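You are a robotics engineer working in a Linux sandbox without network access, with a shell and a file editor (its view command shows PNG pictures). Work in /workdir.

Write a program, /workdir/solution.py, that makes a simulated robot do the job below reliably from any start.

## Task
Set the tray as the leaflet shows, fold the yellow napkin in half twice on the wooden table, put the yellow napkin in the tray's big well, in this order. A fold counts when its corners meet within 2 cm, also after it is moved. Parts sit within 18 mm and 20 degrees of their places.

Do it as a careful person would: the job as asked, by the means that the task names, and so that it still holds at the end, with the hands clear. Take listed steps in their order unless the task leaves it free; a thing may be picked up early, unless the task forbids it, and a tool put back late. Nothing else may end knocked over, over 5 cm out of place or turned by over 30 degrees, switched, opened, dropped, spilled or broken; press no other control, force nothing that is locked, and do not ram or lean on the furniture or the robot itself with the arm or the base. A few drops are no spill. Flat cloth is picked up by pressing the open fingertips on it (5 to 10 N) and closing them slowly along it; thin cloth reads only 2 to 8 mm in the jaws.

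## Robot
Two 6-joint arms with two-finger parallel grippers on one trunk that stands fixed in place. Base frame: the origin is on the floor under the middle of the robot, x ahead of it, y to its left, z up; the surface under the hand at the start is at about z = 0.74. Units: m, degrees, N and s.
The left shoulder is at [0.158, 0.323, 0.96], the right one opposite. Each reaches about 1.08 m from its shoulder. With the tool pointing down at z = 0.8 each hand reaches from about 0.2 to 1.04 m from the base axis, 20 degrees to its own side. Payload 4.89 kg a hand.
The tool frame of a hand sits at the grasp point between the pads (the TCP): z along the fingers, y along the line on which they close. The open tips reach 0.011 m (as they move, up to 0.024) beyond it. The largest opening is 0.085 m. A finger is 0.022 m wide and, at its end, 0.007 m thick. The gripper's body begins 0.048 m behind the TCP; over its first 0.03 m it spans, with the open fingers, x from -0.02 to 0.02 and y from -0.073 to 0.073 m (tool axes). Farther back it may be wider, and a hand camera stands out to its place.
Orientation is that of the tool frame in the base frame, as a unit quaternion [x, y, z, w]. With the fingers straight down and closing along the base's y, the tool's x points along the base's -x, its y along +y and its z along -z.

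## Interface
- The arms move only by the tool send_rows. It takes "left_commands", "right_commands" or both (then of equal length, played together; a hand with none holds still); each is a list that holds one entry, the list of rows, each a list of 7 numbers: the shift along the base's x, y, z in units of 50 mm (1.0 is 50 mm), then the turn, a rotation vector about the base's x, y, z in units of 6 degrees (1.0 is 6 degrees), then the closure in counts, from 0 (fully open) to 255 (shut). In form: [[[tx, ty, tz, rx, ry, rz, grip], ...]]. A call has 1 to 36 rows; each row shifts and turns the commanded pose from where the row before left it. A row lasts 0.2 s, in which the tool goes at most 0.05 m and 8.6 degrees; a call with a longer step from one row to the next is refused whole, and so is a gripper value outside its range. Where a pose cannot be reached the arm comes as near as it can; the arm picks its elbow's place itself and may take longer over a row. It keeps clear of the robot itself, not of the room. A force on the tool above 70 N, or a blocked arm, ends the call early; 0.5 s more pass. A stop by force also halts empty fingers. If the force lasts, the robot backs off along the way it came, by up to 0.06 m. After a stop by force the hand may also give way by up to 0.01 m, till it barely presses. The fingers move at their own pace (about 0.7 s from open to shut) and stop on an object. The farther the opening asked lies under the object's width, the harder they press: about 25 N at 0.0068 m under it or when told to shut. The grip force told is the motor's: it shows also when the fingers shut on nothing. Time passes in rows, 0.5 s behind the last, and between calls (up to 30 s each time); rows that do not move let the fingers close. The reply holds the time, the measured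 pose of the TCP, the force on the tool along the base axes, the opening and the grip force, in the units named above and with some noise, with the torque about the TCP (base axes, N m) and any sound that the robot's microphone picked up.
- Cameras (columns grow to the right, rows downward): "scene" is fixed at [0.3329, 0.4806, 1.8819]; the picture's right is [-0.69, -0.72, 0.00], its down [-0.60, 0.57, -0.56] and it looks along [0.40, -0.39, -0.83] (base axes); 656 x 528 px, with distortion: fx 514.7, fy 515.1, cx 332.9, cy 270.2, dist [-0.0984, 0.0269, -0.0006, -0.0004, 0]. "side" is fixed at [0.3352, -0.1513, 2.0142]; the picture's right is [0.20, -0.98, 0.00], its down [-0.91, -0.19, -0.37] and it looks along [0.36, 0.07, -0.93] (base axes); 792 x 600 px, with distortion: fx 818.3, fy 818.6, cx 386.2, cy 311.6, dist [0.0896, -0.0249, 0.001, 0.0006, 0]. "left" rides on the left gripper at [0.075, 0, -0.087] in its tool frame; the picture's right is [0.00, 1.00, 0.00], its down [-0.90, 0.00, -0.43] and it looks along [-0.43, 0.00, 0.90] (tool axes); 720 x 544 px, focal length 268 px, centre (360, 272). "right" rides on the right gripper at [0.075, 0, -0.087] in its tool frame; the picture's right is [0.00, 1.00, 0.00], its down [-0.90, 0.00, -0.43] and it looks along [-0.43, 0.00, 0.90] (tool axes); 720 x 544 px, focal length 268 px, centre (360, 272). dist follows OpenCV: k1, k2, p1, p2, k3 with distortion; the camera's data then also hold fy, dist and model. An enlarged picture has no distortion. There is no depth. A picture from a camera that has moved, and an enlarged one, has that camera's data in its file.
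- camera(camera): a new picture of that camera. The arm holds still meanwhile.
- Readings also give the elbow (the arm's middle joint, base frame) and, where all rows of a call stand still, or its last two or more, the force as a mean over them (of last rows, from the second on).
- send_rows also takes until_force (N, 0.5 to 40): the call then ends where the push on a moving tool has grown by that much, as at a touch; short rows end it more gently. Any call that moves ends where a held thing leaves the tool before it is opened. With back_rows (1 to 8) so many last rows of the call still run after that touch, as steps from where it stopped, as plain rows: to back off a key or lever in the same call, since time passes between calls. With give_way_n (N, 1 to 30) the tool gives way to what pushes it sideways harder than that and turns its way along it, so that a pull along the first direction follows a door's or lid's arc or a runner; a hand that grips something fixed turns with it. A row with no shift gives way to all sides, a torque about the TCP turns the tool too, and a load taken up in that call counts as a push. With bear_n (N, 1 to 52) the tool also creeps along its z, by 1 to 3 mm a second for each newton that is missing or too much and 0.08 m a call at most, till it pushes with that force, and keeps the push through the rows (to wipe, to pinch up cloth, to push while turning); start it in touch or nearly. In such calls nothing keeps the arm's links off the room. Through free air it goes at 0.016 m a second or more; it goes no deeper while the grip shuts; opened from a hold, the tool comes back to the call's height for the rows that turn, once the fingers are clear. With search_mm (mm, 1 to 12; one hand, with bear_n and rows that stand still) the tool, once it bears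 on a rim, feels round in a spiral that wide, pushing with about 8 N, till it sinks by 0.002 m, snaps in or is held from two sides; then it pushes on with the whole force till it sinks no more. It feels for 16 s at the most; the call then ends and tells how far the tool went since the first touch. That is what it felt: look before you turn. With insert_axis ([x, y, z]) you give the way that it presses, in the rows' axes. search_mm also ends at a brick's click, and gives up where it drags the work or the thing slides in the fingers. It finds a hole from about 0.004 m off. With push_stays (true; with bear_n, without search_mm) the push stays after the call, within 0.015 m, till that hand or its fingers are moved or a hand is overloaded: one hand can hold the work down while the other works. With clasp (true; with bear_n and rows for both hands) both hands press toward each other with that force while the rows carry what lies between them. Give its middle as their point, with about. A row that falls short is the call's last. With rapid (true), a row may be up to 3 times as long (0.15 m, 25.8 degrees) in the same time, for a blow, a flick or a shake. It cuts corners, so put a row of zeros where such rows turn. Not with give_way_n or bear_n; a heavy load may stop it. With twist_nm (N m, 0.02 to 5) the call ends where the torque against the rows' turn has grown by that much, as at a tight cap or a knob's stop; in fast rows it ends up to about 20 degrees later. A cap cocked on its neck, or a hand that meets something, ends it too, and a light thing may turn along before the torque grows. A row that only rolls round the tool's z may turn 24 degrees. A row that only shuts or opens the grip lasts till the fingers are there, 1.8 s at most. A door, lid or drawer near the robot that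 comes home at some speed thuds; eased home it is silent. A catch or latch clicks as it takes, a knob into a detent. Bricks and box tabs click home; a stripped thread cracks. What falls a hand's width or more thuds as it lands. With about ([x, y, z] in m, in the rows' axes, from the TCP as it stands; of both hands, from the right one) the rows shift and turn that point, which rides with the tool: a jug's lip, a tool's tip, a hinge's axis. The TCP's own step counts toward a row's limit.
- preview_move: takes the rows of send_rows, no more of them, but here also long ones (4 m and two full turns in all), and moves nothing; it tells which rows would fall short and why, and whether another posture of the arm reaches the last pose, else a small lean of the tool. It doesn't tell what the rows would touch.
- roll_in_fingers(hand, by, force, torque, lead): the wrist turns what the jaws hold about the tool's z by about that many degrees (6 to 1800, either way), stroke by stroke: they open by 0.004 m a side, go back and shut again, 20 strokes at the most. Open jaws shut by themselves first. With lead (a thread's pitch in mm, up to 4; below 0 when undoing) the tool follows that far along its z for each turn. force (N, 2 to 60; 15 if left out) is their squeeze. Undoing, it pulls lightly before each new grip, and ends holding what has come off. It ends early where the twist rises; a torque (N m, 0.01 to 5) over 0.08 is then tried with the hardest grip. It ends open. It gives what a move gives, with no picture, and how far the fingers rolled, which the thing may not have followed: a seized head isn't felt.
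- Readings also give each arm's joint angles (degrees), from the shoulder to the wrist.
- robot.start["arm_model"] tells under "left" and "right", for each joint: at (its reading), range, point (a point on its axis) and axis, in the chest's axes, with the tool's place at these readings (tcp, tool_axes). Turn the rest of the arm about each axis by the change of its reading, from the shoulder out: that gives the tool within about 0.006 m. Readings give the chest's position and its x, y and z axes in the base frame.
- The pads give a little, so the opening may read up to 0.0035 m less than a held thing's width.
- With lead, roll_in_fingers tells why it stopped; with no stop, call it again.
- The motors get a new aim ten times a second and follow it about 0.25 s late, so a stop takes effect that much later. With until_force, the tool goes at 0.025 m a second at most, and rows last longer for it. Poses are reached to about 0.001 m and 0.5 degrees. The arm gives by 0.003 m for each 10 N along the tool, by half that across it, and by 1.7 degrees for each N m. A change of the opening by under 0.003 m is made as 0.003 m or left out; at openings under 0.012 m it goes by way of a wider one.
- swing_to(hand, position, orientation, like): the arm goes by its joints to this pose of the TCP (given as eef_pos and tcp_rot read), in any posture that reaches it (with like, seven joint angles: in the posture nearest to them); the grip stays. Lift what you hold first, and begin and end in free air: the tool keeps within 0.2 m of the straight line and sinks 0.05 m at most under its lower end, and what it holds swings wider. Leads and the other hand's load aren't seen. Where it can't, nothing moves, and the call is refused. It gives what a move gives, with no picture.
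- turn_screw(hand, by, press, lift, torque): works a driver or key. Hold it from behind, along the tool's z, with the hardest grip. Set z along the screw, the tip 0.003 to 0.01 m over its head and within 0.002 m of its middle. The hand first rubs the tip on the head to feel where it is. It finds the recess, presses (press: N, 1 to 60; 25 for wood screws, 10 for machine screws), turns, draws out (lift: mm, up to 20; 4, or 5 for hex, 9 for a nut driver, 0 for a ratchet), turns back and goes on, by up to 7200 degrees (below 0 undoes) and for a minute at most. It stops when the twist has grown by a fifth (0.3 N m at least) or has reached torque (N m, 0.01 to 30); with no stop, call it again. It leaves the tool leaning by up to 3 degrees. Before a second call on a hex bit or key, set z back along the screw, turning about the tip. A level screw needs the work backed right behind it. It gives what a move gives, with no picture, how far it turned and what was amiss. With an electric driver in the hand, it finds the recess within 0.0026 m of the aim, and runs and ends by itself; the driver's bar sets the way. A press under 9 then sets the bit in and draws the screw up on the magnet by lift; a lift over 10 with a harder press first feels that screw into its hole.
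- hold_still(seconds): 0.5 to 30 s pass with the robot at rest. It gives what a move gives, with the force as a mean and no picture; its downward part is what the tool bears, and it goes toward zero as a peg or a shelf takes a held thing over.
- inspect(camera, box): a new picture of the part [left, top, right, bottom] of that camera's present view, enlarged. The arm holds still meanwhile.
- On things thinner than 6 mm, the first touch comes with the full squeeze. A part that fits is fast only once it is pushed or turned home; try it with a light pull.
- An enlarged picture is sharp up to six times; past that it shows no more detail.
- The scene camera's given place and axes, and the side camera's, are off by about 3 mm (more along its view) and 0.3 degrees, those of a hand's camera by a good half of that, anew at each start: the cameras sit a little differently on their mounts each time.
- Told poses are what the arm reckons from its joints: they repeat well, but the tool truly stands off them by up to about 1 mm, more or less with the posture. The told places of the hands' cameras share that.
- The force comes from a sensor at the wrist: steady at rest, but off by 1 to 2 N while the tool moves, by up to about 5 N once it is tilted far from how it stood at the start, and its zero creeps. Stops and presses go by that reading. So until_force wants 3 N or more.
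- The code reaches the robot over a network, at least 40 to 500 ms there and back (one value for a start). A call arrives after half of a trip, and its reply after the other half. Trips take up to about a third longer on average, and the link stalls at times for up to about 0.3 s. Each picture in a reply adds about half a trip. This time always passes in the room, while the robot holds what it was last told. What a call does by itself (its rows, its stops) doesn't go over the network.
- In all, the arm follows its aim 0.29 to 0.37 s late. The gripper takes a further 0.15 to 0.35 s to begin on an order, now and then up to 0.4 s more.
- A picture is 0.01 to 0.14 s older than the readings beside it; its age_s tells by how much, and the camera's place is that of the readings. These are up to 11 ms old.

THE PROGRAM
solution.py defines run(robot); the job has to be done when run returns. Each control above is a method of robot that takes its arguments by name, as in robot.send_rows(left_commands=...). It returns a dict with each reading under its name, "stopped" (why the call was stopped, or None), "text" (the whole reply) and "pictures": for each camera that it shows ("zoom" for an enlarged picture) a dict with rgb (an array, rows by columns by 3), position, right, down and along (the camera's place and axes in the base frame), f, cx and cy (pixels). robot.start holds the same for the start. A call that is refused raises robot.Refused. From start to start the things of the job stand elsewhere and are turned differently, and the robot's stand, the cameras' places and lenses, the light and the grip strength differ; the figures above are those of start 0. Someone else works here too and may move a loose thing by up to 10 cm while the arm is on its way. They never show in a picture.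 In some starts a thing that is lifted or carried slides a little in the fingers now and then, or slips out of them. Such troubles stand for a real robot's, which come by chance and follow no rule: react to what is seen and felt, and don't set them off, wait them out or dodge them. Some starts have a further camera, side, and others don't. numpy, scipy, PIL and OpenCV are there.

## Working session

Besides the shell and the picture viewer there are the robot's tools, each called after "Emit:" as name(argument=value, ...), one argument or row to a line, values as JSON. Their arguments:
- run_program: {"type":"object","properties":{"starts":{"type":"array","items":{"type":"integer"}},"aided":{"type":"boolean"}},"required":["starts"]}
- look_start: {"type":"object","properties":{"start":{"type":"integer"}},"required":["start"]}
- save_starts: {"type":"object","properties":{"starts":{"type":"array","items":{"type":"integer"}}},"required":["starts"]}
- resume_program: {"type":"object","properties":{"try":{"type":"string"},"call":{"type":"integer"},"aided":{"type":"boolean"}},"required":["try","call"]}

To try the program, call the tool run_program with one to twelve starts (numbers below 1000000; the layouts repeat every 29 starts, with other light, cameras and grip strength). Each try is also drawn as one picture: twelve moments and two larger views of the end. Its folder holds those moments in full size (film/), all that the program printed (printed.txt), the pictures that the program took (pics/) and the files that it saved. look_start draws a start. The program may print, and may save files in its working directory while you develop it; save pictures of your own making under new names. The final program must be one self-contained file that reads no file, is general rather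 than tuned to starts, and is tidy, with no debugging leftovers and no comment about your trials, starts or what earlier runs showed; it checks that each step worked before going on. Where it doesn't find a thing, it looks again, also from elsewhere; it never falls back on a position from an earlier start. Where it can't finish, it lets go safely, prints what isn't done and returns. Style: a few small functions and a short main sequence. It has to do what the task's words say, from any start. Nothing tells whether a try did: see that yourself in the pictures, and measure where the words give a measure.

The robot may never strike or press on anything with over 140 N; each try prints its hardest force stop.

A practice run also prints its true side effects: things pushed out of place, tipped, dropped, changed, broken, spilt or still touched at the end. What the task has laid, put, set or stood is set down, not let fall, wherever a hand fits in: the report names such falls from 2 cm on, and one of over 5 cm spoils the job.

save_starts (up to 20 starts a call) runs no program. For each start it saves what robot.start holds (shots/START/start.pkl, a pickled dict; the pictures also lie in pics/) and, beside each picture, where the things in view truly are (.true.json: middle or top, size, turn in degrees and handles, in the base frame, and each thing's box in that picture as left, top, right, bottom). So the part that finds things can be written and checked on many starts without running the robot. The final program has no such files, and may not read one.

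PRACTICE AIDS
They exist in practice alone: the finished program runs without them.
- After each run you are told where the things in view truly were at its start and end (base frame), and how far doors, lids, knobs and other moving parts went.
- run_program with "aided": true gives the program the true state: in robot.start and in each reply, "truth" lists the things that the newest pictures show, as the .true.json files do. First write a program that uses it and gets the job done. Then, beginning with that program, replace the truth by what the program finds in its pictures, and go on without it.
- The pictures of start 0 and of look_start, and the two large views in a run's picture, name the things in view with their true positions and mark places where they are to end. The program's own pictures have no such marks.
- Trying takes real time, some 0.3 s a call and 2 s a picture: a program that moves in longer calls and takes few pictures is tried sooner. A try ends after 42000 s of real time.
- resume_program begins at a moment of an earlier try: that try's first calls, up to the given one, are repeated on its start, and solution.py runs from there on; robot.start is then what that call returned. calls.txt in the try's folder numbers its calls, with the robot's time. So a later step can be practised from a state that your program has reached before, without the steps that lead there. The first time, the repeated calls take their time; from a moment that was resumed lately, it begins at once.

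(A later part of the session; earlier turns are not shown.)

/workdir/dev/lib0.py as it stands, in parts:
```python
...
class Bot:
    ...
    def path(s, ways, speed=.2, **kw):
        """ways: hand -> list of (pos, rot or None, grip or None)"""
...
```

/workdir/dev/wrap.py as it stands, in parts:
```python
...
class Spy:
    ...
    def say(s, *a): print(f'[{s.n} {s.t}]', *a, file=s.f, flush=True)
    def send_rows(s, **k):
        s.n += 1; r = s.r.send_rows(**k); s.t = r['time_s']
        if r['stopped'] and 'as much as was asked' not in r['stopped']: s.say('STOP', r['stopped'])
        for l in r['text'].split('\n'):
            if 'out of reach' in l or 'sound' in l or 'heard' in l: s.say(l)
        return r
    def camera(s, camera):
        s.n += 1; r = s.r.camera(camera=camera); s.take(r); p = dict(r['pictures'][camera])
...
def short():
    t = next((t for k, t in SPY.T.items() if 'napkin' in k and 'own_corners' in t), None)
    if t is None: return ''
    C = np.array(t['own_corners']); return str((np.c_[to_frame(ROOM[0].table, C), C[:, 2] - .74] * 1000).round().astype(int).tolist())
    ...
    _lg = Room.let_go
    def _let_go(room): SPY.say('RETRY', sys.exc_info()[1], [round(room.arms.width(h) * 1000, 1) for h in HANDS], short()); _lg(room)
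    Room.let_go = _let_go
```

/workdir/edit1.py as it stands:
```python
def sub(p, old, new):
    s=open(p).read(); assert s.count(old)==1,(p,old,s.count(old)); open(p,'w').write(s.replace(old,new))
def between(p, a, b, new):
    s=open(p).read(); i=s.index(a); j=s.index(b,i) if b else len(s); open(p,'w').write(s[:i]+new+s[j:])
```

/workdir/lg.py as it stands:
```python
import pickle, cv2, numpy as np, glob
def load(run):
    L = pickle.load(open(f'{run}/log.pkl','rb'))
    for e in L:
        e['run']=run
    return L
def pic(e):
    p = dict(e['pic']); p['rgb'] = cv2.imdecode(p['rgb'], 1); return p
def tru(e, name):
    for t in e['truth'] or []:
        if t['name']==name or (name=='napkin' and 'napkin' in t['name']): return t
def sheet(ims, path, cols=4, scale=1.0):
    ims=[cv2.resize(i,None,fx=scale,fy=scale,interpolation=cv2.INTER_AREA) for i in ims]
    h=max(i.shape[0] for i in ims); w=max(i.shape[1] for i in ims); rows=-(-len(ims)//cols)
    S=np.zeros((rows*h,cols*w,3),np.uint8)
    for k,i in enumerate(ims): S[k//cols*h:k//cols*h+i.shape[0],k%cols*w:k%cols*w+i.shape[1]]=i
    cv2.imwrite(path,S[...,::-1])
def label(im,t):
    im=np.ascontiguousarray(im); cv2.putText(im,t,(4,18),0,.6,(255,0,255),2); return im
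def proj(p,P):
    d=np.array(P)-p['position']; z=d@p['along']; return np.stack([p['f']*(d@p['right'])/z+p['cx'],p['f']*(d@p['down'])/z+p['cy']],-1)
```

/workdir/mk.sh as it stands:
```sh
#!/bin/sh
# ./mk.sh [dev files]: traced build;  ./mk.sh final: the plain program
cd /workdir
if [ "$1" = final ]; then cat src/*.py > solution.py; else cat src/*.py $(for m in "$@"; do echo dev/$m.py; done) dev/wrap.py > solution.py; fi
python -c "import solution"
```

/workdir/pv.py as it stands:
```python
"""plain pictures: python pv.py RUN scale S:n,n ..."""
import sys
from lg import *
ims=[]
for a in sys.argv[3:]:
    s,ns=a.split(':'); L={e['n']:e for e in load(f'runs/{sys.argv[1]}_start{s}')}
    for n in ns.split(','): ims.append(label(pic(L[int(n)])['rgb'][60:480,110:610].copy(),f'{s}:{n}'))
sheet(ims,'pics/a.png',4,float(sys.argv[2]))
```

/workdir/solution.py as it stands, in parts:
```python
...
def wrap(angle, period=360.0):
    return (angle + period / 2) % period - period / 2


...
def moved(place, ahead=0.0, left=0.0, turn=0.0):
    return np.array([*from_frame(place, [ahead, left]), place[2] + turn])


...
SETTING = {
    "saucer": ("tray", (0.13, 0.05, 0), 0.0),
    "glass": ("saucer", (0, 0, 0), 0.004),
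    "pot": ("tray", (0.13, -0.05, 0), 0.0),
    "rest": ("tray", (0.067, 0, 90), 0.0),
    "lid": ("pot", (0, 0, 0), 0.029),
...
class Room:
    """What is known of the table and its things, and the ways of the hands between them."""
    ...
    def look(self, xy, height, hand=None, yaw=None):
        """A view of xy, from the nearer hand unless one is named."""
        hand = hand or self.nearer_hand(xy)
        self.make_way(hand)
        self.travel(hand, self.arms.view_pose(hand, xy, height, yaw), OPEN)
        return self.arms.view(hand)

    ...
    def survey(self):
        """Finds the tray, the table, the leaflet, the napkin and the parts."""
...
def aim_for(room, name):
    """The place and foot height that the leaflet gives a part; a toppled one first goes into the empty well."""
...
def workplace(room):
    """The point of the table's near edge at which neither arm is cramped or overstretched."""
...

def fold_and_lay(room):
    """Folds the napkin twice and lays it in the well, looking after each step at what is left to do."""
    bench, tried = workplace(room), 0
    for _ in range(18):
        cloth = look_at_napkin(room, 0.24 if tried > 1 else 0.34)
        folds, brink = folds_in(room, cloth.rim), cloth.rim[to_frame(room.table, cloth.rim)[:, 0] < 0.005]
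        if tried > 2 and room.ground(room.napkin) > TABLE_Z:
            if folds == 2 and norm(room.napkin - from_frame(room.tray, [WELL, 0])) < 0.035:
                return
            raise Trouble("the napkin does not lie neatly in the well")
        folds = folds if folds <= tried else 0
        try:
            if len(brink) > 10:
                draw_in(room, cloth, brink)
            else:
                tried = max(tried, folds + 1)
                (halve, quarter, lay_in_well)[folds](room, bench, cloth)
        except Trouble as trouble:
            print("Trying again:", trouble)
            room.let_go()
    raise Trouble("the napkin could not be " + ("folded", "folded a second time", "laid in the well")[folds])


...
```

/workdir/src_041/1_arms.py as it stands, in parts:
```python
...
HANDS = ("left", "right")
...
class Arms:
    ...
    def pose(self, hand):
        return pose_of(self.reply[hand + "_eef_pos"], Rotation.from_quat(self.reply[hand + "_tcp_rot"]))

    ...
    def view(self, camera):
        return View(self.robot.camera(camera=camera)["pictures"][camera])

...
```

Emit:
run_program(
  starts=[20,21,22,23,24],
)

```text
start 20: the program ran to its end; ended at 863 s after 429 calls; force stops 1, the hardest at 87 N; side effects: none; picture: runs/042_start20/film.png
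truly, at the start (base frame, m): small saucer middle [0.928, 0.177, 0.745], turned 124.0 degrees; small pudding glass middle [0.737, 0.242, 0.774], turned -53.0 degrees; crumb pot middle [0.706, 0.418, 0.757], turned -157.0 degrees; spoon rest middle [0.831, 0.215, 0.746], turned -112.0 degrees; crumb pot lid middle [0.85, 0.442, 0.753], turned -176.0 degrees; red sundae spoon middle [0.999, 0.377, 0.746], turned -103.0 degrees; yellow napkin middle [0.803, -0.031, 0.756], its own corners [[0.829, -0.002, 0.741], [0.876, -0.059, 0.748], [0.774, -0.124, 0.74], [0.748, 0.07, 0.741]], 31% lying open; wooden table top [0.897, 0.005, 0.74], turned -90.0 degrees; tray's big well top [0.753, -0.32, 0.745], turned -90.0 degrees; serving tray middle [0.825, -0.32, 0.749], turned -90.0 degrees
truly, at the end (base frame, m): small saucer middle [0.957, -0.27, 0.749], turned 94.0 degrees; small pudding glass middle [0.957, -0.271, 0.783], turned -83.0 degrees; crumb pot middle [0.958, -0.37, 0.762], turned 172.0 degrees; spoon rest middle [0.892, -0.321, 0.751], turned -90.0 degrees; crumb pot lid middle [0.956, -0.37, 0.787], turned 124.0 degrees; red sundae spoon middle [0.892, -0.341, 0.76], turned -90.0 degrees; yellow napkin middle [0.851, 0.202, 0.743], its own corners [[0.748, 0.067, 0.741], [0.998, 0.186, 0.744], [0.995, 0.188, 0.758], [0.747, 0.07, 0.743]], 48% lying open; wooden table top [0.897, 0.005, 0.74], turned -90.0 degrees; tray's big well top [0.753, -0.32, 0.745], turned -90.0 degrees; tray leaflet middle [1.089, 0.075, 0.873], turned -90.0 degrees
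Trying again: the arm fell short
Trying again: the arm fell short
Trying again: the arm fell short
Trying again: the arm fell short
Trying again: the arm fell short
Trying again: the arm fell short
Trying again: the arm fell short
Trying again: the arm fell short
Trying again: the arm fell short
Trying again: the arm fell short
Trying again: the arm fell short
Trying again: the arm fell short
Trying again: the arm fell short
Trying again: the arm fell short
Stopped, as the napkin could not be folded a second time. Not done: fold the napkin twice and put it in the big well; see that the tray is still set

start 21: the program ran to its end; ended at 591 s after 295 calls; force stops 0; side effects: none; picture: runs/042_start21/film.png
truly, at the start (base frame, m): small saucer middle [0.823, 0.161, 0.745], turned -107.0 degrees; small pudding glass middle [0.787, 0.307, 0.774], turned -54.0 degrees; crumb pot middle [0.699, 0.465, 0.757], turned -83.0 degrees; spoon rest middle [0.641, 0.132, 0.746], turned 95.0 degrees; crumb pot lid middle [0.969, 0.435, 0.753], turned -166.0 degrees; red sundae spoon middle [0.976, 0.351, 0.746], turned 171.0 degrees; yellow napkin middle [0.752, 0.014, 0.755], its own corners [[0.785, 0.038, 0.74], [0.832, -0.007, 0.772], [0.744, -0.066, 0.741], [0.673, 0.117, 0.741]], 31% lying open; wooden table top [0.898, 0.005, 0.74], turned -90.0 degrees; tray's big well top [0.753, -0.32, 0.745], turned -90.0 degrees; serving tray middle [0.825, -0.32, 0.749], turned -90.0 degrees
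truly, at the end (base frame, m): small saucer middle [0.958, -0.269, 0.749], turned -122.0 degrees; small pudding glass middle [0.959, -0.269, 0.783], turned -85.0 degrees; crumb pot middle [0.956, -0.369, 0.762], turned -113.0 degrees; spoon rest middle [0.892, -0.32, 0.751], turned 90.0 degrees; crumb pot lid middle [0.955, -0.37, 0.787], turned 133.0 degrees; red sundae spoon middle [0.892, -0.339, 0.76], turned -91.0 degrees; yellow napkin middle [0.752, -0.319, 0.748], its own corners [[0.68, -0.244, 0.749], [0.678, -0.241, 0.748], [0.673, -0.243, 0.747], [0.683, -0.249, 0.75]], 26% lying open; wooden table top [0.898, 0.005, 0.74], turned -90.0 degrees; tray's big well top [0.753, -0.32, 0.745], turned -90.0 degrees; serving tray middle [0.825, -0.32, 0.749], turned -90.0 degrees; tray leaflet middle [1.064, 0.05, 0.873], turned -89.0 degrees
The tray is set and the folded napkin lies in its big well.

start 22: the program ran to its end; ended at 678 s after 323 calls; force stops 0; side effects: none; picture: runs/042_start22/film.png
truly, at the start (base frame, m): small saucer middle [0.754, 0.204, 0.745], turned -108.0 degrees; small pudding glass middle [0.842, 0.31, 0.774], turned 105.0 degrees; crumb pot middle [0.974, 0.269, 0.757], turned 74.0 degrees; spoon rest middle [0.868, 0.214, 0.746], turned -140.0 degrees; crumb pot lid middle [0.841, 0.458, 0.753], turned -80.0 degrees; red sundae spoon middle [1.055, 0.404, 0.746], turned 61.0 degrees; yellow napkin middle [0.819, 0.002, 0.756], its own corners [[0.852, 0.021, 0.741], [0.902, -0.034, 0.741], [0.856, -0.113, 0.742], [0.69, 0.085, 0.742]], 36% lying open; wooden table top [0.947, 0.005, 0.74], turned -90.0 degrees; tray's big well top [0.803, -0.32, 0.745], turned -90.0 degrees
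truly, at the end (base frame, m): small saucer middle [1.001, -0.274, 0.749], turned -138.0 degrees; small pudding glass middle [1.0, -0.274, 0.783], turned 74.0 degrees; crumb pot middle [1.004, -0.372, 0.762], turned 59.0 degrees; spoon rest middle [0.942, -0.314, 0.751], turned -90.0 degrees; crumb pot lid middle [1.003, -0.372, 0.787], turned -115.0 degrees; red sundae spoon middle [0.943, -0.333, 0.76], turned -90.0 degrees; yellow napkin middle [0.809, -0.322, 0.747], its own corners [[0.735, -0.245, 0.747], [0.737, -0.245, 0.746], [0.731, -0.252, 0.749], [0.736, -0.244, 0.748]], 26% lying open; wooden table top [0.947, 0.005, 0.74], turned -90.0 degrees; tray's big well top [0.803, -0.32, 0.745], turned -90.0 degrees; serving tray middle [0.875, -0.32, 0.749], turned -90.0 degrees; tray leaflet middle [1.147, 0.053, 0.873], turned -91.0 degrees
The tray is set and the folded napkin lies in its big well.

start 23: the program ran to its end; ended at 778 s after 371 calls; force stops 0; side effects: none; picture: runs/042_start23/film.png
truly, at the start (base frame, m): small saucer middle [0.97, 0.319, 0.745], turned 33.0 degrees; small pudding glass middle [0.705, 0.204, 0.774], turned 121.0 degrees; crumb pot middle [0.802, 0.308, 0.757], turned 116.0 degrees; spoon rest middle [0.836, 0.087, 0.746], turned -114.0 degrees; crumb pot lid middle [0.674, 0.348, 0.753], turned -89.0 degrees; red sundae spoon middle [0.876, 0.256, 0.746], turned -86.0 degrees; yellow napkin middle [0.815, -0.061, 0.755], its own corners [[0.838, -0.031, 0.741], [0.907, -0.075, 0.759], [0.859, -0.174, 0.744], [0.682, -0.004, 0.741]], 34% lying open; wooden table top [0.898, -0.095, 0.74], turned -90.0 degrees; tray's big well top [0.753, -0.42, 0.745], turned -90.0 degrees
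truly, at the end (base frame, m): small saucer middle [0.95, -0.372, 0.749], turned -26.0 degrees; small pudding glass middle [0.949, -0.372, 0.783], turned 77.0 degrees; crumb pot middle [0.951, -0.472, 0.762], turned 42.0 degrees; spoon rest middle [0.89, -0.421, 0.751], turned -90.0 degrees; crumb pot lid middle [0.95, -0.472, 0.787], turned -135.0 degrees; red sundae spoon middle [0.891, -0.44, 0.76], turned -90.0 degrees; yellow napkin middle [0.755, -0.419, 0.748], its own corners [[0.687, -0.345, 0.75], [0.678, -0.344, 0.751], [0.683, -0.337, 0.747], [0.68, -0.342, 0.746]], 26% lying open; wooden table top [0.898, -0.095, 0.74], turned -90.0 degrees; tray's big well top [0.753, -0.42, 0.745], turned -90.0 degrees; serving tray middle [0.825, -0.42, 0.749], turned -90.0 degrees; tray leaflet middle [1.056, -0.009, 0.873], turned -98.0 degrees
Trying again: the napkin has moved
The tray is set and the folded napkin lies in its big well.

start 24: the program ran to its end; ended at 666 s after 339 calls; force stops 0; side effects: none; picture: runs/042_start24/film.png
truly, at the start (base frame, m): small saucer middle [0.803, 0.284, 0.745], turned -122.0 degrees; small pudding glass middle [0.815, 0.18, 0.774], turned -167.0 degrees; crumb pot middle [0.715, 0.336, 0.757], turned -80.0 degrees; spoon rest middle [0.892, 0.281, 0.746], turned 132.0 degrees; crumb pot lid middle [0.789, 0.369, 0.753], turned -3.0 degrees; red sundae spoon middle [0.94, 0.403, 0.746], turned -30.0 degrees; yellow napkin middle [0.84, -0.047, 0.755], its own corners [[0.892, -0.025, 0.741], [0.87, -0.116, 0.777], [0.768, -0.151, 0.741], [0.804, 0.077, 0.745]], 35% lying open; wooden table top [0.948, -0.045, 0.74], turned -90.0 degrees; tray's big well top [0.803, -0.37, 0.745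], turned -90.0 degrees; serving tray middle [0.875, -0.37, 0.749], turned -90.0 degrees
truly, at the end (base frame, m): small saucer middle [1.002, -0.32, 0.749], turned -153.0 degrees; small pudding glass middle [1.003, -0.32, 0.783], turned 148.0 degrees; crumb pot middle [1.002, -0.42, 0.762], turned -110.0 degrees; spoon rest middle [0.938, -0.37, 0.751], turned 90.0 degrees; crumb pot lid middle [1.001, -0.42, 0.787], turned -63.0 degrees; red sundae spoon middle [0.938, -0.388, 0.76], turned -90.0 degrees; yellow napkin middle [0.828, -0.379, 0.749], its own corners [[0.746, -0.302, 0.747], [0.73, -0.301, 0.746], [0.753, -0.307, 0.746], [0.764, -0.332, 0.75]], 29% lying open; wooden table top [0.948, -0.045, 0.74], turned -90.0 degrees; tray's big well top [0.803, -0.37, 0.745], turned -90.0 degrees; serving tray middle [0.875, -0.37, 0.749], turned -90.0 degrees
Stopped, as the napkin does not lie neatly in the well. Not done: fold the napkin twice and put it in the big well; see that the tray is still set
```

```bash
cd /workdir; ls runs/042_start20 runs/042_start20/film; ls runs/042_start20/pics | grep png | tr '\n' ' ' | cut -c1-1500; echo; awk '$4!="send_rows"{printf "%s:%s ",$1,$2}' runs/042_start20/calls.txt | cut -c900-2200; echo; head -c 600 runs/042_start20/printed.txt | head -3
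```

```text
runs/042_start20:
calls.txt
film
film.png
pics
printed.txt
solution.py

runs/042_start20/film:
00_0s.png
01_46s.png
02_72s.png
03_113s.png
04_147s.png
05_209s.png
06_267s.png
07_371s.png
08_465s.png
09_649s.png
10_761s.png
11_863s.png
000_left.png 000_right.png 000_scene.png 000_side.png 001_right.png 005_right.png 009_left.png 011_left.png 014_left.png 016_left.png 018_left.png 023_left.png 031_left.png 035_right.png 037_right.png 039_right.png 045_right.png 052_right.png 055_right.png 058_right.png 060_right.png 063_right.png 068_right.png 075_right.png 078_right.png 082_left.png 084_left.png 086_left.png 091_left.png 098_left.png 102_right.png 104_right.png 107_right.png 112_right.png 119_right.png 121_right.png 125_left.png 127_left.png 129_left.png 134_left.png 141_left.png 144_right.png 146_right.png 149_right.png 153_right.png 160_right.png 162_right.png 166_left.png 168_left.png 170_left.png 174_left.png 181_left.png 185_right.png 187_right.png 189_right.png 193_right.png 200_right.png 202_right.png 206_left.png 208_left.png 210_left.png 214_left.png 221_left.png 224_right.png 226_right.png 229_right.png 233_right.png 240_right.png 242_right.png 245_left.png 249_right.png 252_left.png 259_left.png 261_left.png 264_left.png 265_right.png 271_left.png 272_right.png 286_left.png 287_right.png 295_left.png 298_left.png 299_right.png 305_left.png 320_left.png 322_left.png 324_left.png 326_left.png 332_left.png 334_left.png 336_left.png 339_left.png 345_left.png 347_left.png 349_left.png 356_left.png 358_left.png 360_left.png 366_left.png 368_left.png 370_left.png 377_left.png 379_left.png 381_left.png 387_left.png 389_left.png 392_left.png 398_left.png 400_left.png 402_left.png 409_left.png 411_left.png

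39.1 325:641.0 331:658.0 333:659.9 335:662.6 341:679.6 343:681.6 345:683.5 351:700.6 353:702.6 355:704.5 361:721.6 363:723.7 365:725.6 371:742.2 373:744.1 375:746.1 381:763.3 383:765.2 385:767.1 391:784.4 393:786.3 395:788.3 401:805.7 403:807.8 405:809.7 411:827.1 413:829.1 415:831.0 421:848.3 423:850.2 425:852.2 

Trying again: the arm fell short
Trying again: the arm fell short
Trying again: the arm fell short
```

View /workdir/runs/042_start20/film.png

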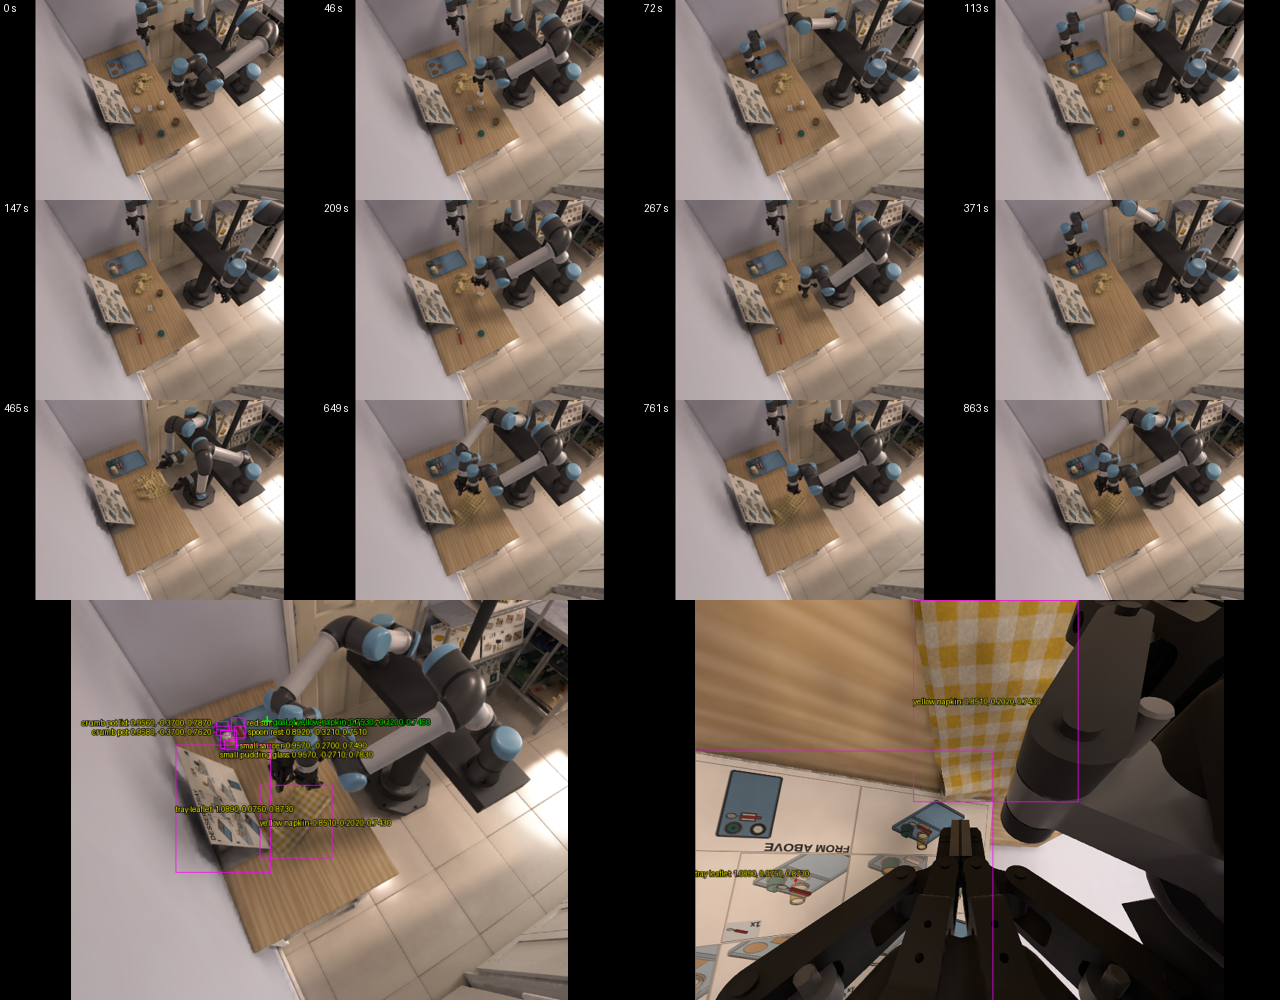

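```bash
cd /workdir; cat > pp.py <<'E'
"""program pictures of a plain run: python pp.py RUN scale S:n,n ..."""
import sys,glob,cv2
from lg import *
ims=[]
for a in sys.argv[3:]:
    s,ns=a.split(':')
    for n in ns.split(','):
        f=glob.glob(f'runs/{sys.argv[1]}_start{s}/pics/{int(n):03d}_*.png')[0]
        ims.append(label(cv2.imread(f)[...,::-1].copy(),f'{s}:{n}'+f[-9:-4]))
sheet(ims,'pics/a.png',4,float(sys.argv[2]))
E
python pp.py 042 0.62 20:286,287,295,298,299,305,320,326; sed -n 286,326p runs/042_start20/calls.txt | awk '{printf "%s:%s%s ",$1,$2,substr($4,1,1)}'; ls runs/042_start24/pics | grep png | tail -32 | tr '\n' ' '
```

```text
286:571.1s 287:572.9s 288:574.7s 289:574.8c 290:576.6s 291:576.8c 292:578.5s 293:578.7c 294:582.4s 295:582.5c 296:584.1s 297:586.0s 298:591.6s 299:593.4s 300:595.6s 301:595.8c 302:597.5s 303:597.7c 304:599.4s 305:599.6c 306:603.4s 307:608.3s 308:609.3s 309:614.9s 310:616.9s 311:617.1c 312:618.9s 313:619.0c 314:620.8s 315:620.9c 316:624.3s 317:629.3s 318:630.3s 319:635.2s 320:637.0s 321:637.2c 322:639.0s 323:639.1c 324:640.9s 325:641.0c 326:644.4s 247_left.png 250_right.png 252_right.png 254_right.png 259_right.png 265_right.png 268_right.png 270_right.png 272_right.png 275_left.png 282_left.png 284_left.png 287_left.png 288_right.png 294_left.png 295_right.png 309_left.png 310_right.png 318_left.png 321_left.png 322_right.png 328_left.png 343_left.png 344_right.png 347_left.png 348_right.png 355_left.png 359_right.png 361_right.png 365_right.png 383_right.png 385_right.png 
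```

View /workdir/pics/a.png

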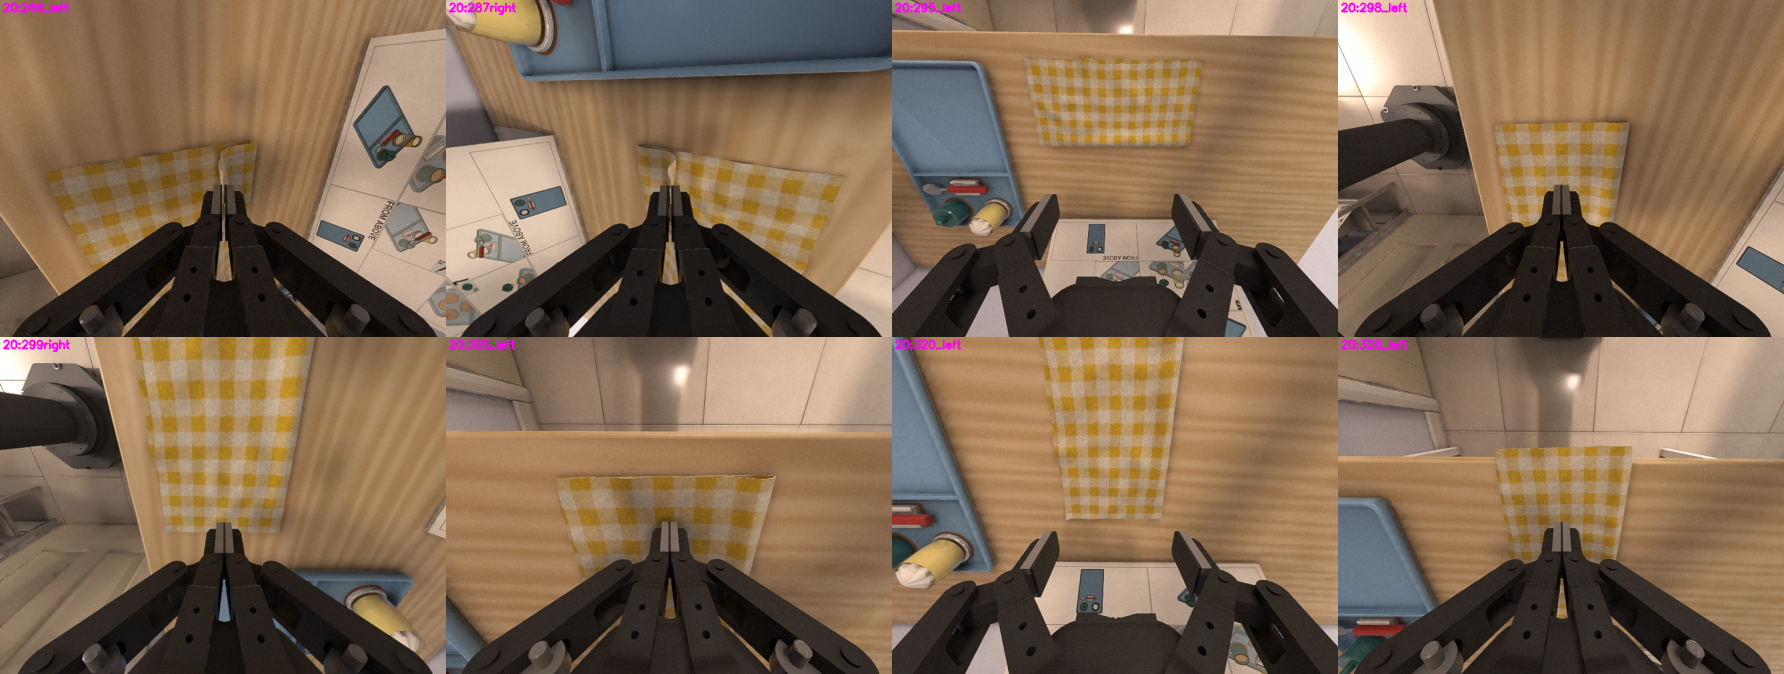

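```bash
cd /workdir; cat > cmap.py <<'E'
import sys,glob,os
d=sys.argv[1]; calls=[l.split() for l in open(d+'/calls.txt') if l[0].isdigit()]
cams=[c for c in calls if c[3]=='camera']; pics=[os.path.basename(f)[:-4] for f in sorted(glob.glob(d+'/pics/*.png')) if '/000_' not in f]
print(len(cams),len(pics),' '.join(f'{c[0]}={p[:5]}' for c,p in zip(cams,pics) if int(sys.argv[2])<=int(p[:3])<=int(sys.argv[3])))
E
python cmap.py runs/042_start20 285 350; python cmap.py runs/042_start24 310 400; sed -n 262,286p runs/042_start20/calls.txt | awk '{printf "%s:%s%s ",$1,$2,substr($4,1,1)}'; python pp.py 042 0.62 24:318,328,343,344,347,355,365,385
```

```text
127 127 246=286_l 247=287_r 254=295_l 257=298_l 258=299_r 264=305_l 277=320_l 279=322_l 281=324_l 283=326_l 289=332_l 291=334_l 293=336_l 295=339_l 301=345_l 303=347_l 305=349_l
98 98 269=310_r 276=318_l 279=321_l 280=322_r 286=328_l 299=343_l 300=344_r 303=347_l 304=348_r 311=355_l 314=359_r 316=361_r 320=365_r 337=383_r 339=385_r
262:515.8s 263:517.8s 264:518.0c 265:520.2s 266:522.0s 267:525.2s 268:528.9s 269:533.1s 270:537.3s 271:538.7s 272:542.4s 273:545.7s 274:546.7s 275:552.5s 276:557.5s 277:557.7c 278:559.5s 279:559.6c 280:561.5s 281:561.7c 282:565.4s 283:565.6c 284:567.2s 285:569.1s 286:571.1s 
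```

View /workdir/pics/a.png

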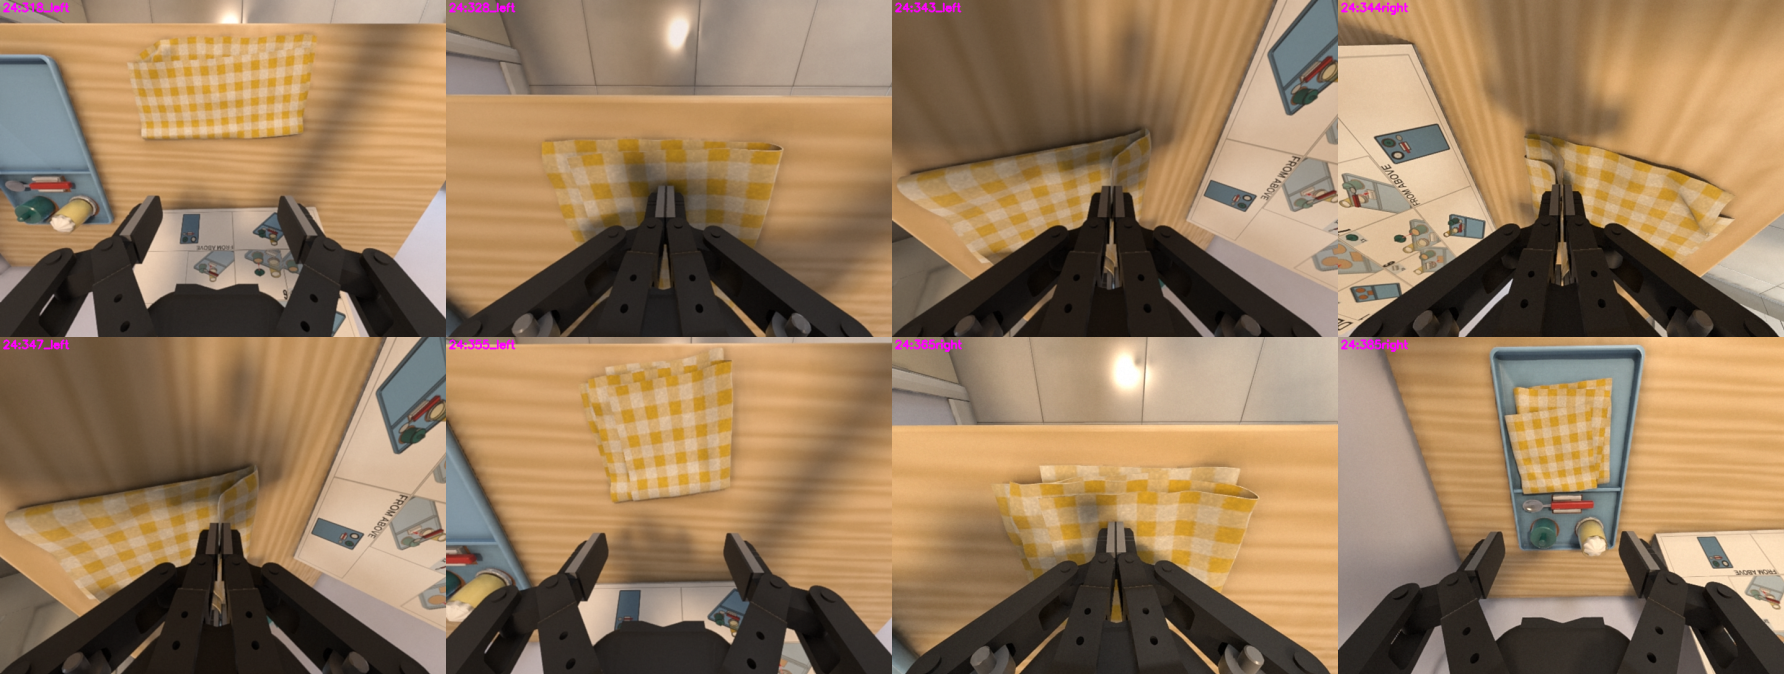

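```bash
cd /workdir; python cmap.py runs/042_start24 272 318; python pp.py 042 0.8 24:284,294,295,309,310,318
```

```text
98 98 234=272_r 237=275_l 243=282_l 245=284_l 248=287_l 249=288_r 254=294_l 255=295_r 268=309_l 269=310_r 276=318_l
```

View /workdir/pics/a.png

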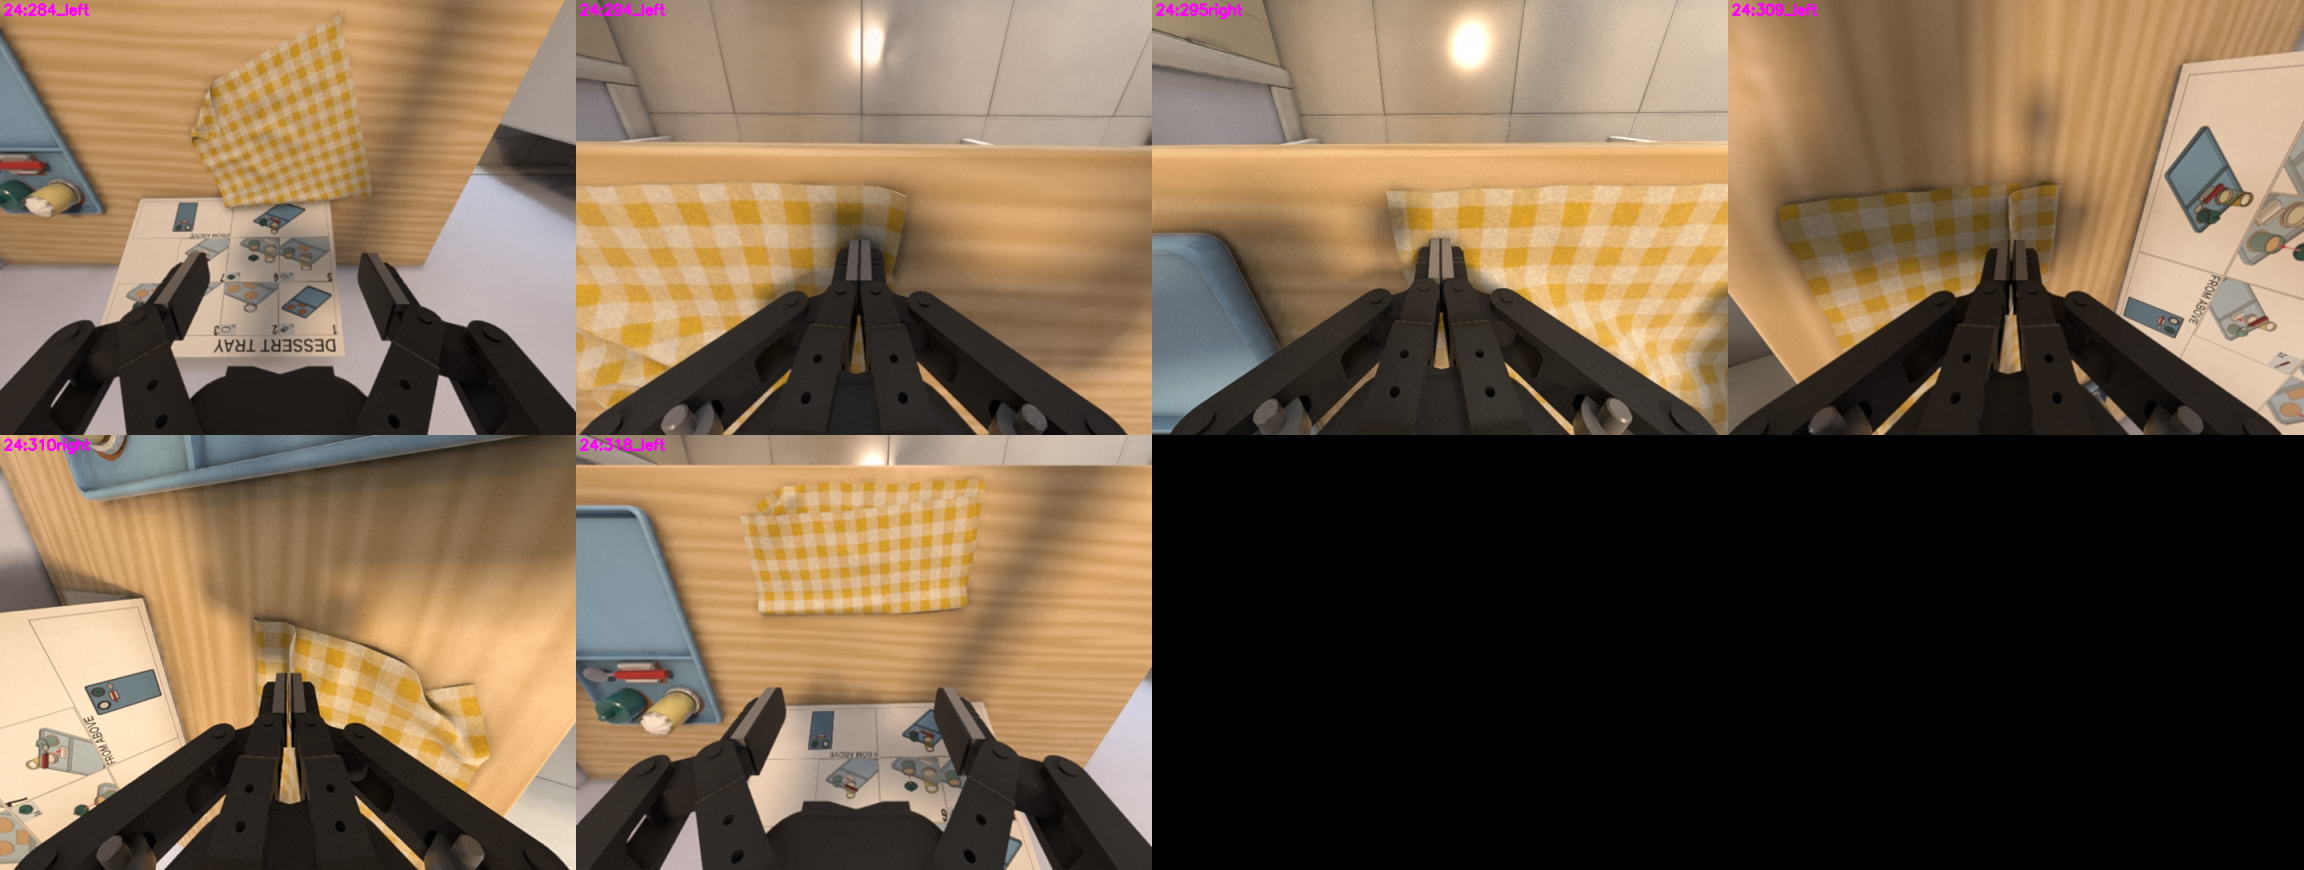

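```bash
cd /workdir; cat > dev/m9.py <<'E'

import inspect
def run(robot):
    room = Room(robot)
    t = SPY.T.get('serving tray') or SPY.T["tray's big well"]
    def ft():
        room.tray = moved(np.array([*t['centre'][:2], t['yaw'] + 90]), 0 if 'serving' in t['name'] else 0.072); return room.look(room.tray[:2], 0.4, "right")
    room.find_tray = ft; room.spot = lambda *a: False; room.survey()
    for name in SETTING:
        room.places[name], room.feet[name] = aim_for(room, name); room.set_down.add(name)
    src = open('solution.py').read() if 0 else inspect.getsource(fold_and_lay)
    exec(src.replace('workplace(room), 0', 'workplace(room), TRIED').replace('range(18)', 'range(ROUNDS)'), globals())
    try: globals()['fold_and_lay'](room)
    except Trouble as t: print(t)
TRIED, ROUNDS = 1, 1
E
python - <<'E'
from edit1 import sub
sub('dev/wrap.py',"""            if 'out of reach' in l or 'sound' in l or 'heard' in l: s.say(l)
""","""            if 'out of reach' in l or 'sound' in l or 'heard' in l: s.say(l)
        s.text = r['text']
""")
sub('dev/wrap.py',"""short()); _lg(room)""","""short(), '\\n   ', ' | '.join(l for l in SPY.text.split('\\n') if 'joint' in l or 'eef' in l or 'tcp' in l or ':' not in l or len(l) > 70)); _lg(room)""")
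E
./mk.sh m9
```

```text
(no output)
```

Emit:
resume_program(
  try="runs/042_start20",
  call=254,
  aided=true,
)

```text
start 20: the program ran to its end; ended at 588 s after 41 calls; force stops 0; side effects: none; picture: runs/043_start20/film.png
truly, at the start (base frame, m): small saucer middle [0.928, 0.177, 0.745], turned 124.0 degrees; small pudding glass middle [0.737, 0.242, 0.774], turned -53.0 degrees; crumb pot middle [0.706, 0.418, 0.757], turned -157.0 degrees; spoon rest middle [0.831, 0.215, 0.746], turned -112.0 degrees; crumb pot lid middle [0.85, 0.442, 0.753], turned -176.0 degrees; red sundae spoon middle [0.999, 0.377, 0.746], turned -103.0 degrees; yellow napkin middle [0.803, -0.031, 0.756], its own corners [[0.829, -0.002, 0.741], [0.876, -0.059, 0.748], [0.774, -0.124, 0.74], [0.748, 0.07, 0.741]], 31% lying open; wooden table top [0.897, 0.005, 0.74], turned -90.0 degrees; tray's big well top [0.753, -0.32, 0.745], turned -90.0 degrees; serving tray middle [0.825, -0.32, 0.749], turned -90.0 degrees
truly, at the end (base frame, m): small saucer middle [0.957, -0.27, 0.749], turned 94.0 degrees; small pudding glass middle [0.957, -0.271, 0.783], turned -83.0 degrees; crumb pot middle [0.958, -0.37, 0.762], turned 172.0 degrees; spoon rest middle [0.892, -0.321, 0.751], turned -90.0 degrees; crumb pot lid middle [0.956, -0.37, 0.787], turned 124.0 degrees; red sundae spoon middle [0.892, -0.341, 0.76], turned -90.0 degrees; yellow napkin middle [0.712, 0.015, 0.743], its own corners [[0.637, -0.061, 0.743], [0.633, -0.055, 0.741], [0.634, -0.059, 0.741], [0.64, -0.059, 0.745]], 26% lying open; wooden table top [0.897, 0.005, 0.74], turned -90.0 degrees; tray's big well top [0.753, -0.32, 0.745], turned -90.0 degrees; serving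 tray middle [0.825, -0.32, 0.749], turned -90.0 degrees
the napkin could not be folded a second time
```

```bash
cd /workdir; cut -c1-900 runs/043_start20/trace.txt
```

```text
[8 508.4] survey tray [ 0.825 -0.32   0.   ] table [-0.218  0.317] 0.2 leaflet [0.172 0.402] 
[10 512.5] workplace [-4, 20, 0]
[12 514.6] look_at_napkin 1 [109, 19, 0] [155, 312] 0.97 C [[32, 172, 1], [33, -136, 1], [31, -136, 7], [33, 172, 3]] 03:2 12:6 01:308 32:308 02:308 13:308 top 0.752
[21 541.2] slide lr [108, 175, -90] [21, 20, 0]
[22 541.2] near_edge [22, 18, 0] 151 [[23, -58, 1], [332, -62, 1], [332, -63, 7], [23, -56, 3]]
[32 568.8] held [[-20, -62, 3], [291, -60, 1], [292, -61, 7], [-20, -59, 4]] [2.3, 2.0]
[32 568.8] scoop <<run_path>.View object at 0x7fe1338d9b50>
[37 578.6] near_edge [29, 23, -1] 153 [[154, -62, 70], [26, -52, 1], [27, -56, 1], [155, -59, 69]]
[41 587.9] real 423
```

```bash
cd /workdir; cat > dev/m10.py <<'E'

def run(robot):
    room = Room(robot); room.table = np.array([0.607, -0.003, 0.2]); room.tray = np.array([0.825, -0.32, 0.0])
    show = lambda r: SPY.say(' | '.join(r['text'].split('\n'))[:1100], [room.arms.pose(h).round(3).tolist() for h in HANDS])
    show(robot.start)
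    room.arms.view('left'); room.arms.view('right')
E
./mk.sh m10
```

```text
(no output)
```

Emit:
resume_program(
  try="runs/042_start20",
  call=272,
)

```text
start 20: the program ran to its end; ended at 543 s after 2 calls; force stops 0; side effects: side table is still touched; napkin is still touched; picture: runs/044_start20/film.png
truly, at the start (base frame, m): small saucer middle [0.928, 0.177, 0.745], turned 124.0 degrees; small pudding glass middle [0.737, 0.242, 0.774], turned -53.0 degrees; crumb pot middle [0.706, 0.418, 0.757], turned -157.0 degrees; spoon rest middle [0.831, 0.215, 0.746], turned -112.0 degrees; crumb pot lid middle [0.85, 0.442, 0.753], turned -176.0 degrees; red sundae spoon middle [0.999, 0.377, 0.746], turned -103.0 degrees; yellow napkin middle [0.803, -0.031, 0.756], its own corners [[0.829, -0.002, 0.741], [0.876, -0.059, 0.748], [0.774, -0.124, 0.74], [0.748, 0.07, 0.741]], 31% lying open; wooden table top [0.897, 0.005, 0.74], turned -90.0 degrees; tray's big well top [0.753, -0.32, 0.745], turned -90.0 degrees; serving tray middle [0.825, -0.32, 0.749], turned -90.0 degrees
truly, at the end (base frame, m): small saucer middle [0.957, -0.27, 0.749], turned 94.0 degrees; small pudding glass middle [0.957, -0.271, 0.783], turned -83.0 degrees; crumb pot middle [0.958, -0.37, 0.762], turned 172.0 degrees; spoon rest middle [0.892, -0.321, 0.751], turned -90.0 degrees; crumb pot lid middle [0.956, -0.37, 0.787], turned 124.0 degrees; red sundae spoon middle [0.892, -0.341, 0.76], turned -90.0 degrees; yellow napkin middle [0.742, 0.009, 0.742], its own corners [[0.588, -0.068, 0.738], [0.898, -0.063, 0.741], [0.898, -0.065, 0.747], [0.588, -0.066, 0.742]], 50% lying open; wooden table top [0.897, 0.005, 0.74], turned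 -90.0 degrees; tray's big well top [0.753, -0.32, 0.745], turned -90.0 degrees; serving tray middle [0.825, -0.32, 0.749], turned -90.0 degrees
```

```bash
cd /workdir; cut -c1-1400 runs/044_start20/trace.txt; python pv.py 044 1 20:1,2
```

```text
[0 0] time_s: 542.4 | left_eef_pos: [0.5863, 0.0717, 0.7728] | left_tcp_rot: [0.607, 0.516, 0.362, 0.483] | left_ft_force: [-2.2, 0.8, 0.8] | left_torque: [0.03, -0.03, -0.06] | left_gripper_width: 0.056 | left_gripper_force: 0.1 | left_joint angles: [26.3, 65.8, 0.0, 116.7, 256.4, 103.1, -82.8] | left_elbow: [0.4041, 0.2422, 1.134] | right_eef_pos: [0.5916, -0.0506, 0.7477] | right_tcp_rot: [0.611, -0.527, 0.352, -0.475] | right_ft_force: [10.3, 8.4, -65.1] | right_torque: [0.16, 0.18, -0.77] | right_gripper_width: 0.0616 | right_gripper_force: 22.5 | right_joint angles: [28.6, 68.2, 0.0, 112.5, 252.7, 105.1, -80.9] | right_elbow: [0.4031, -0.2251, 1.118] | left joints allow a turn about the tool's z of: [90.0, -250.0] | right joints allow a turn about the tool's z of: [250.0, -90.0] | chest position: [0.0015, -0.0002, 0.96] | chest axes: [[1.0, 0.0, -0.0016], [0.0, 1.0, 0.0001], [0.0016, -0.0001, 1.0]] [[0.586, 0.072, 0.773, -99.265, 72.457, -16.438], [0.592, -0.051, 0.748, 98.443, 70.694, 15.907]]
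[2 0] real 5
```

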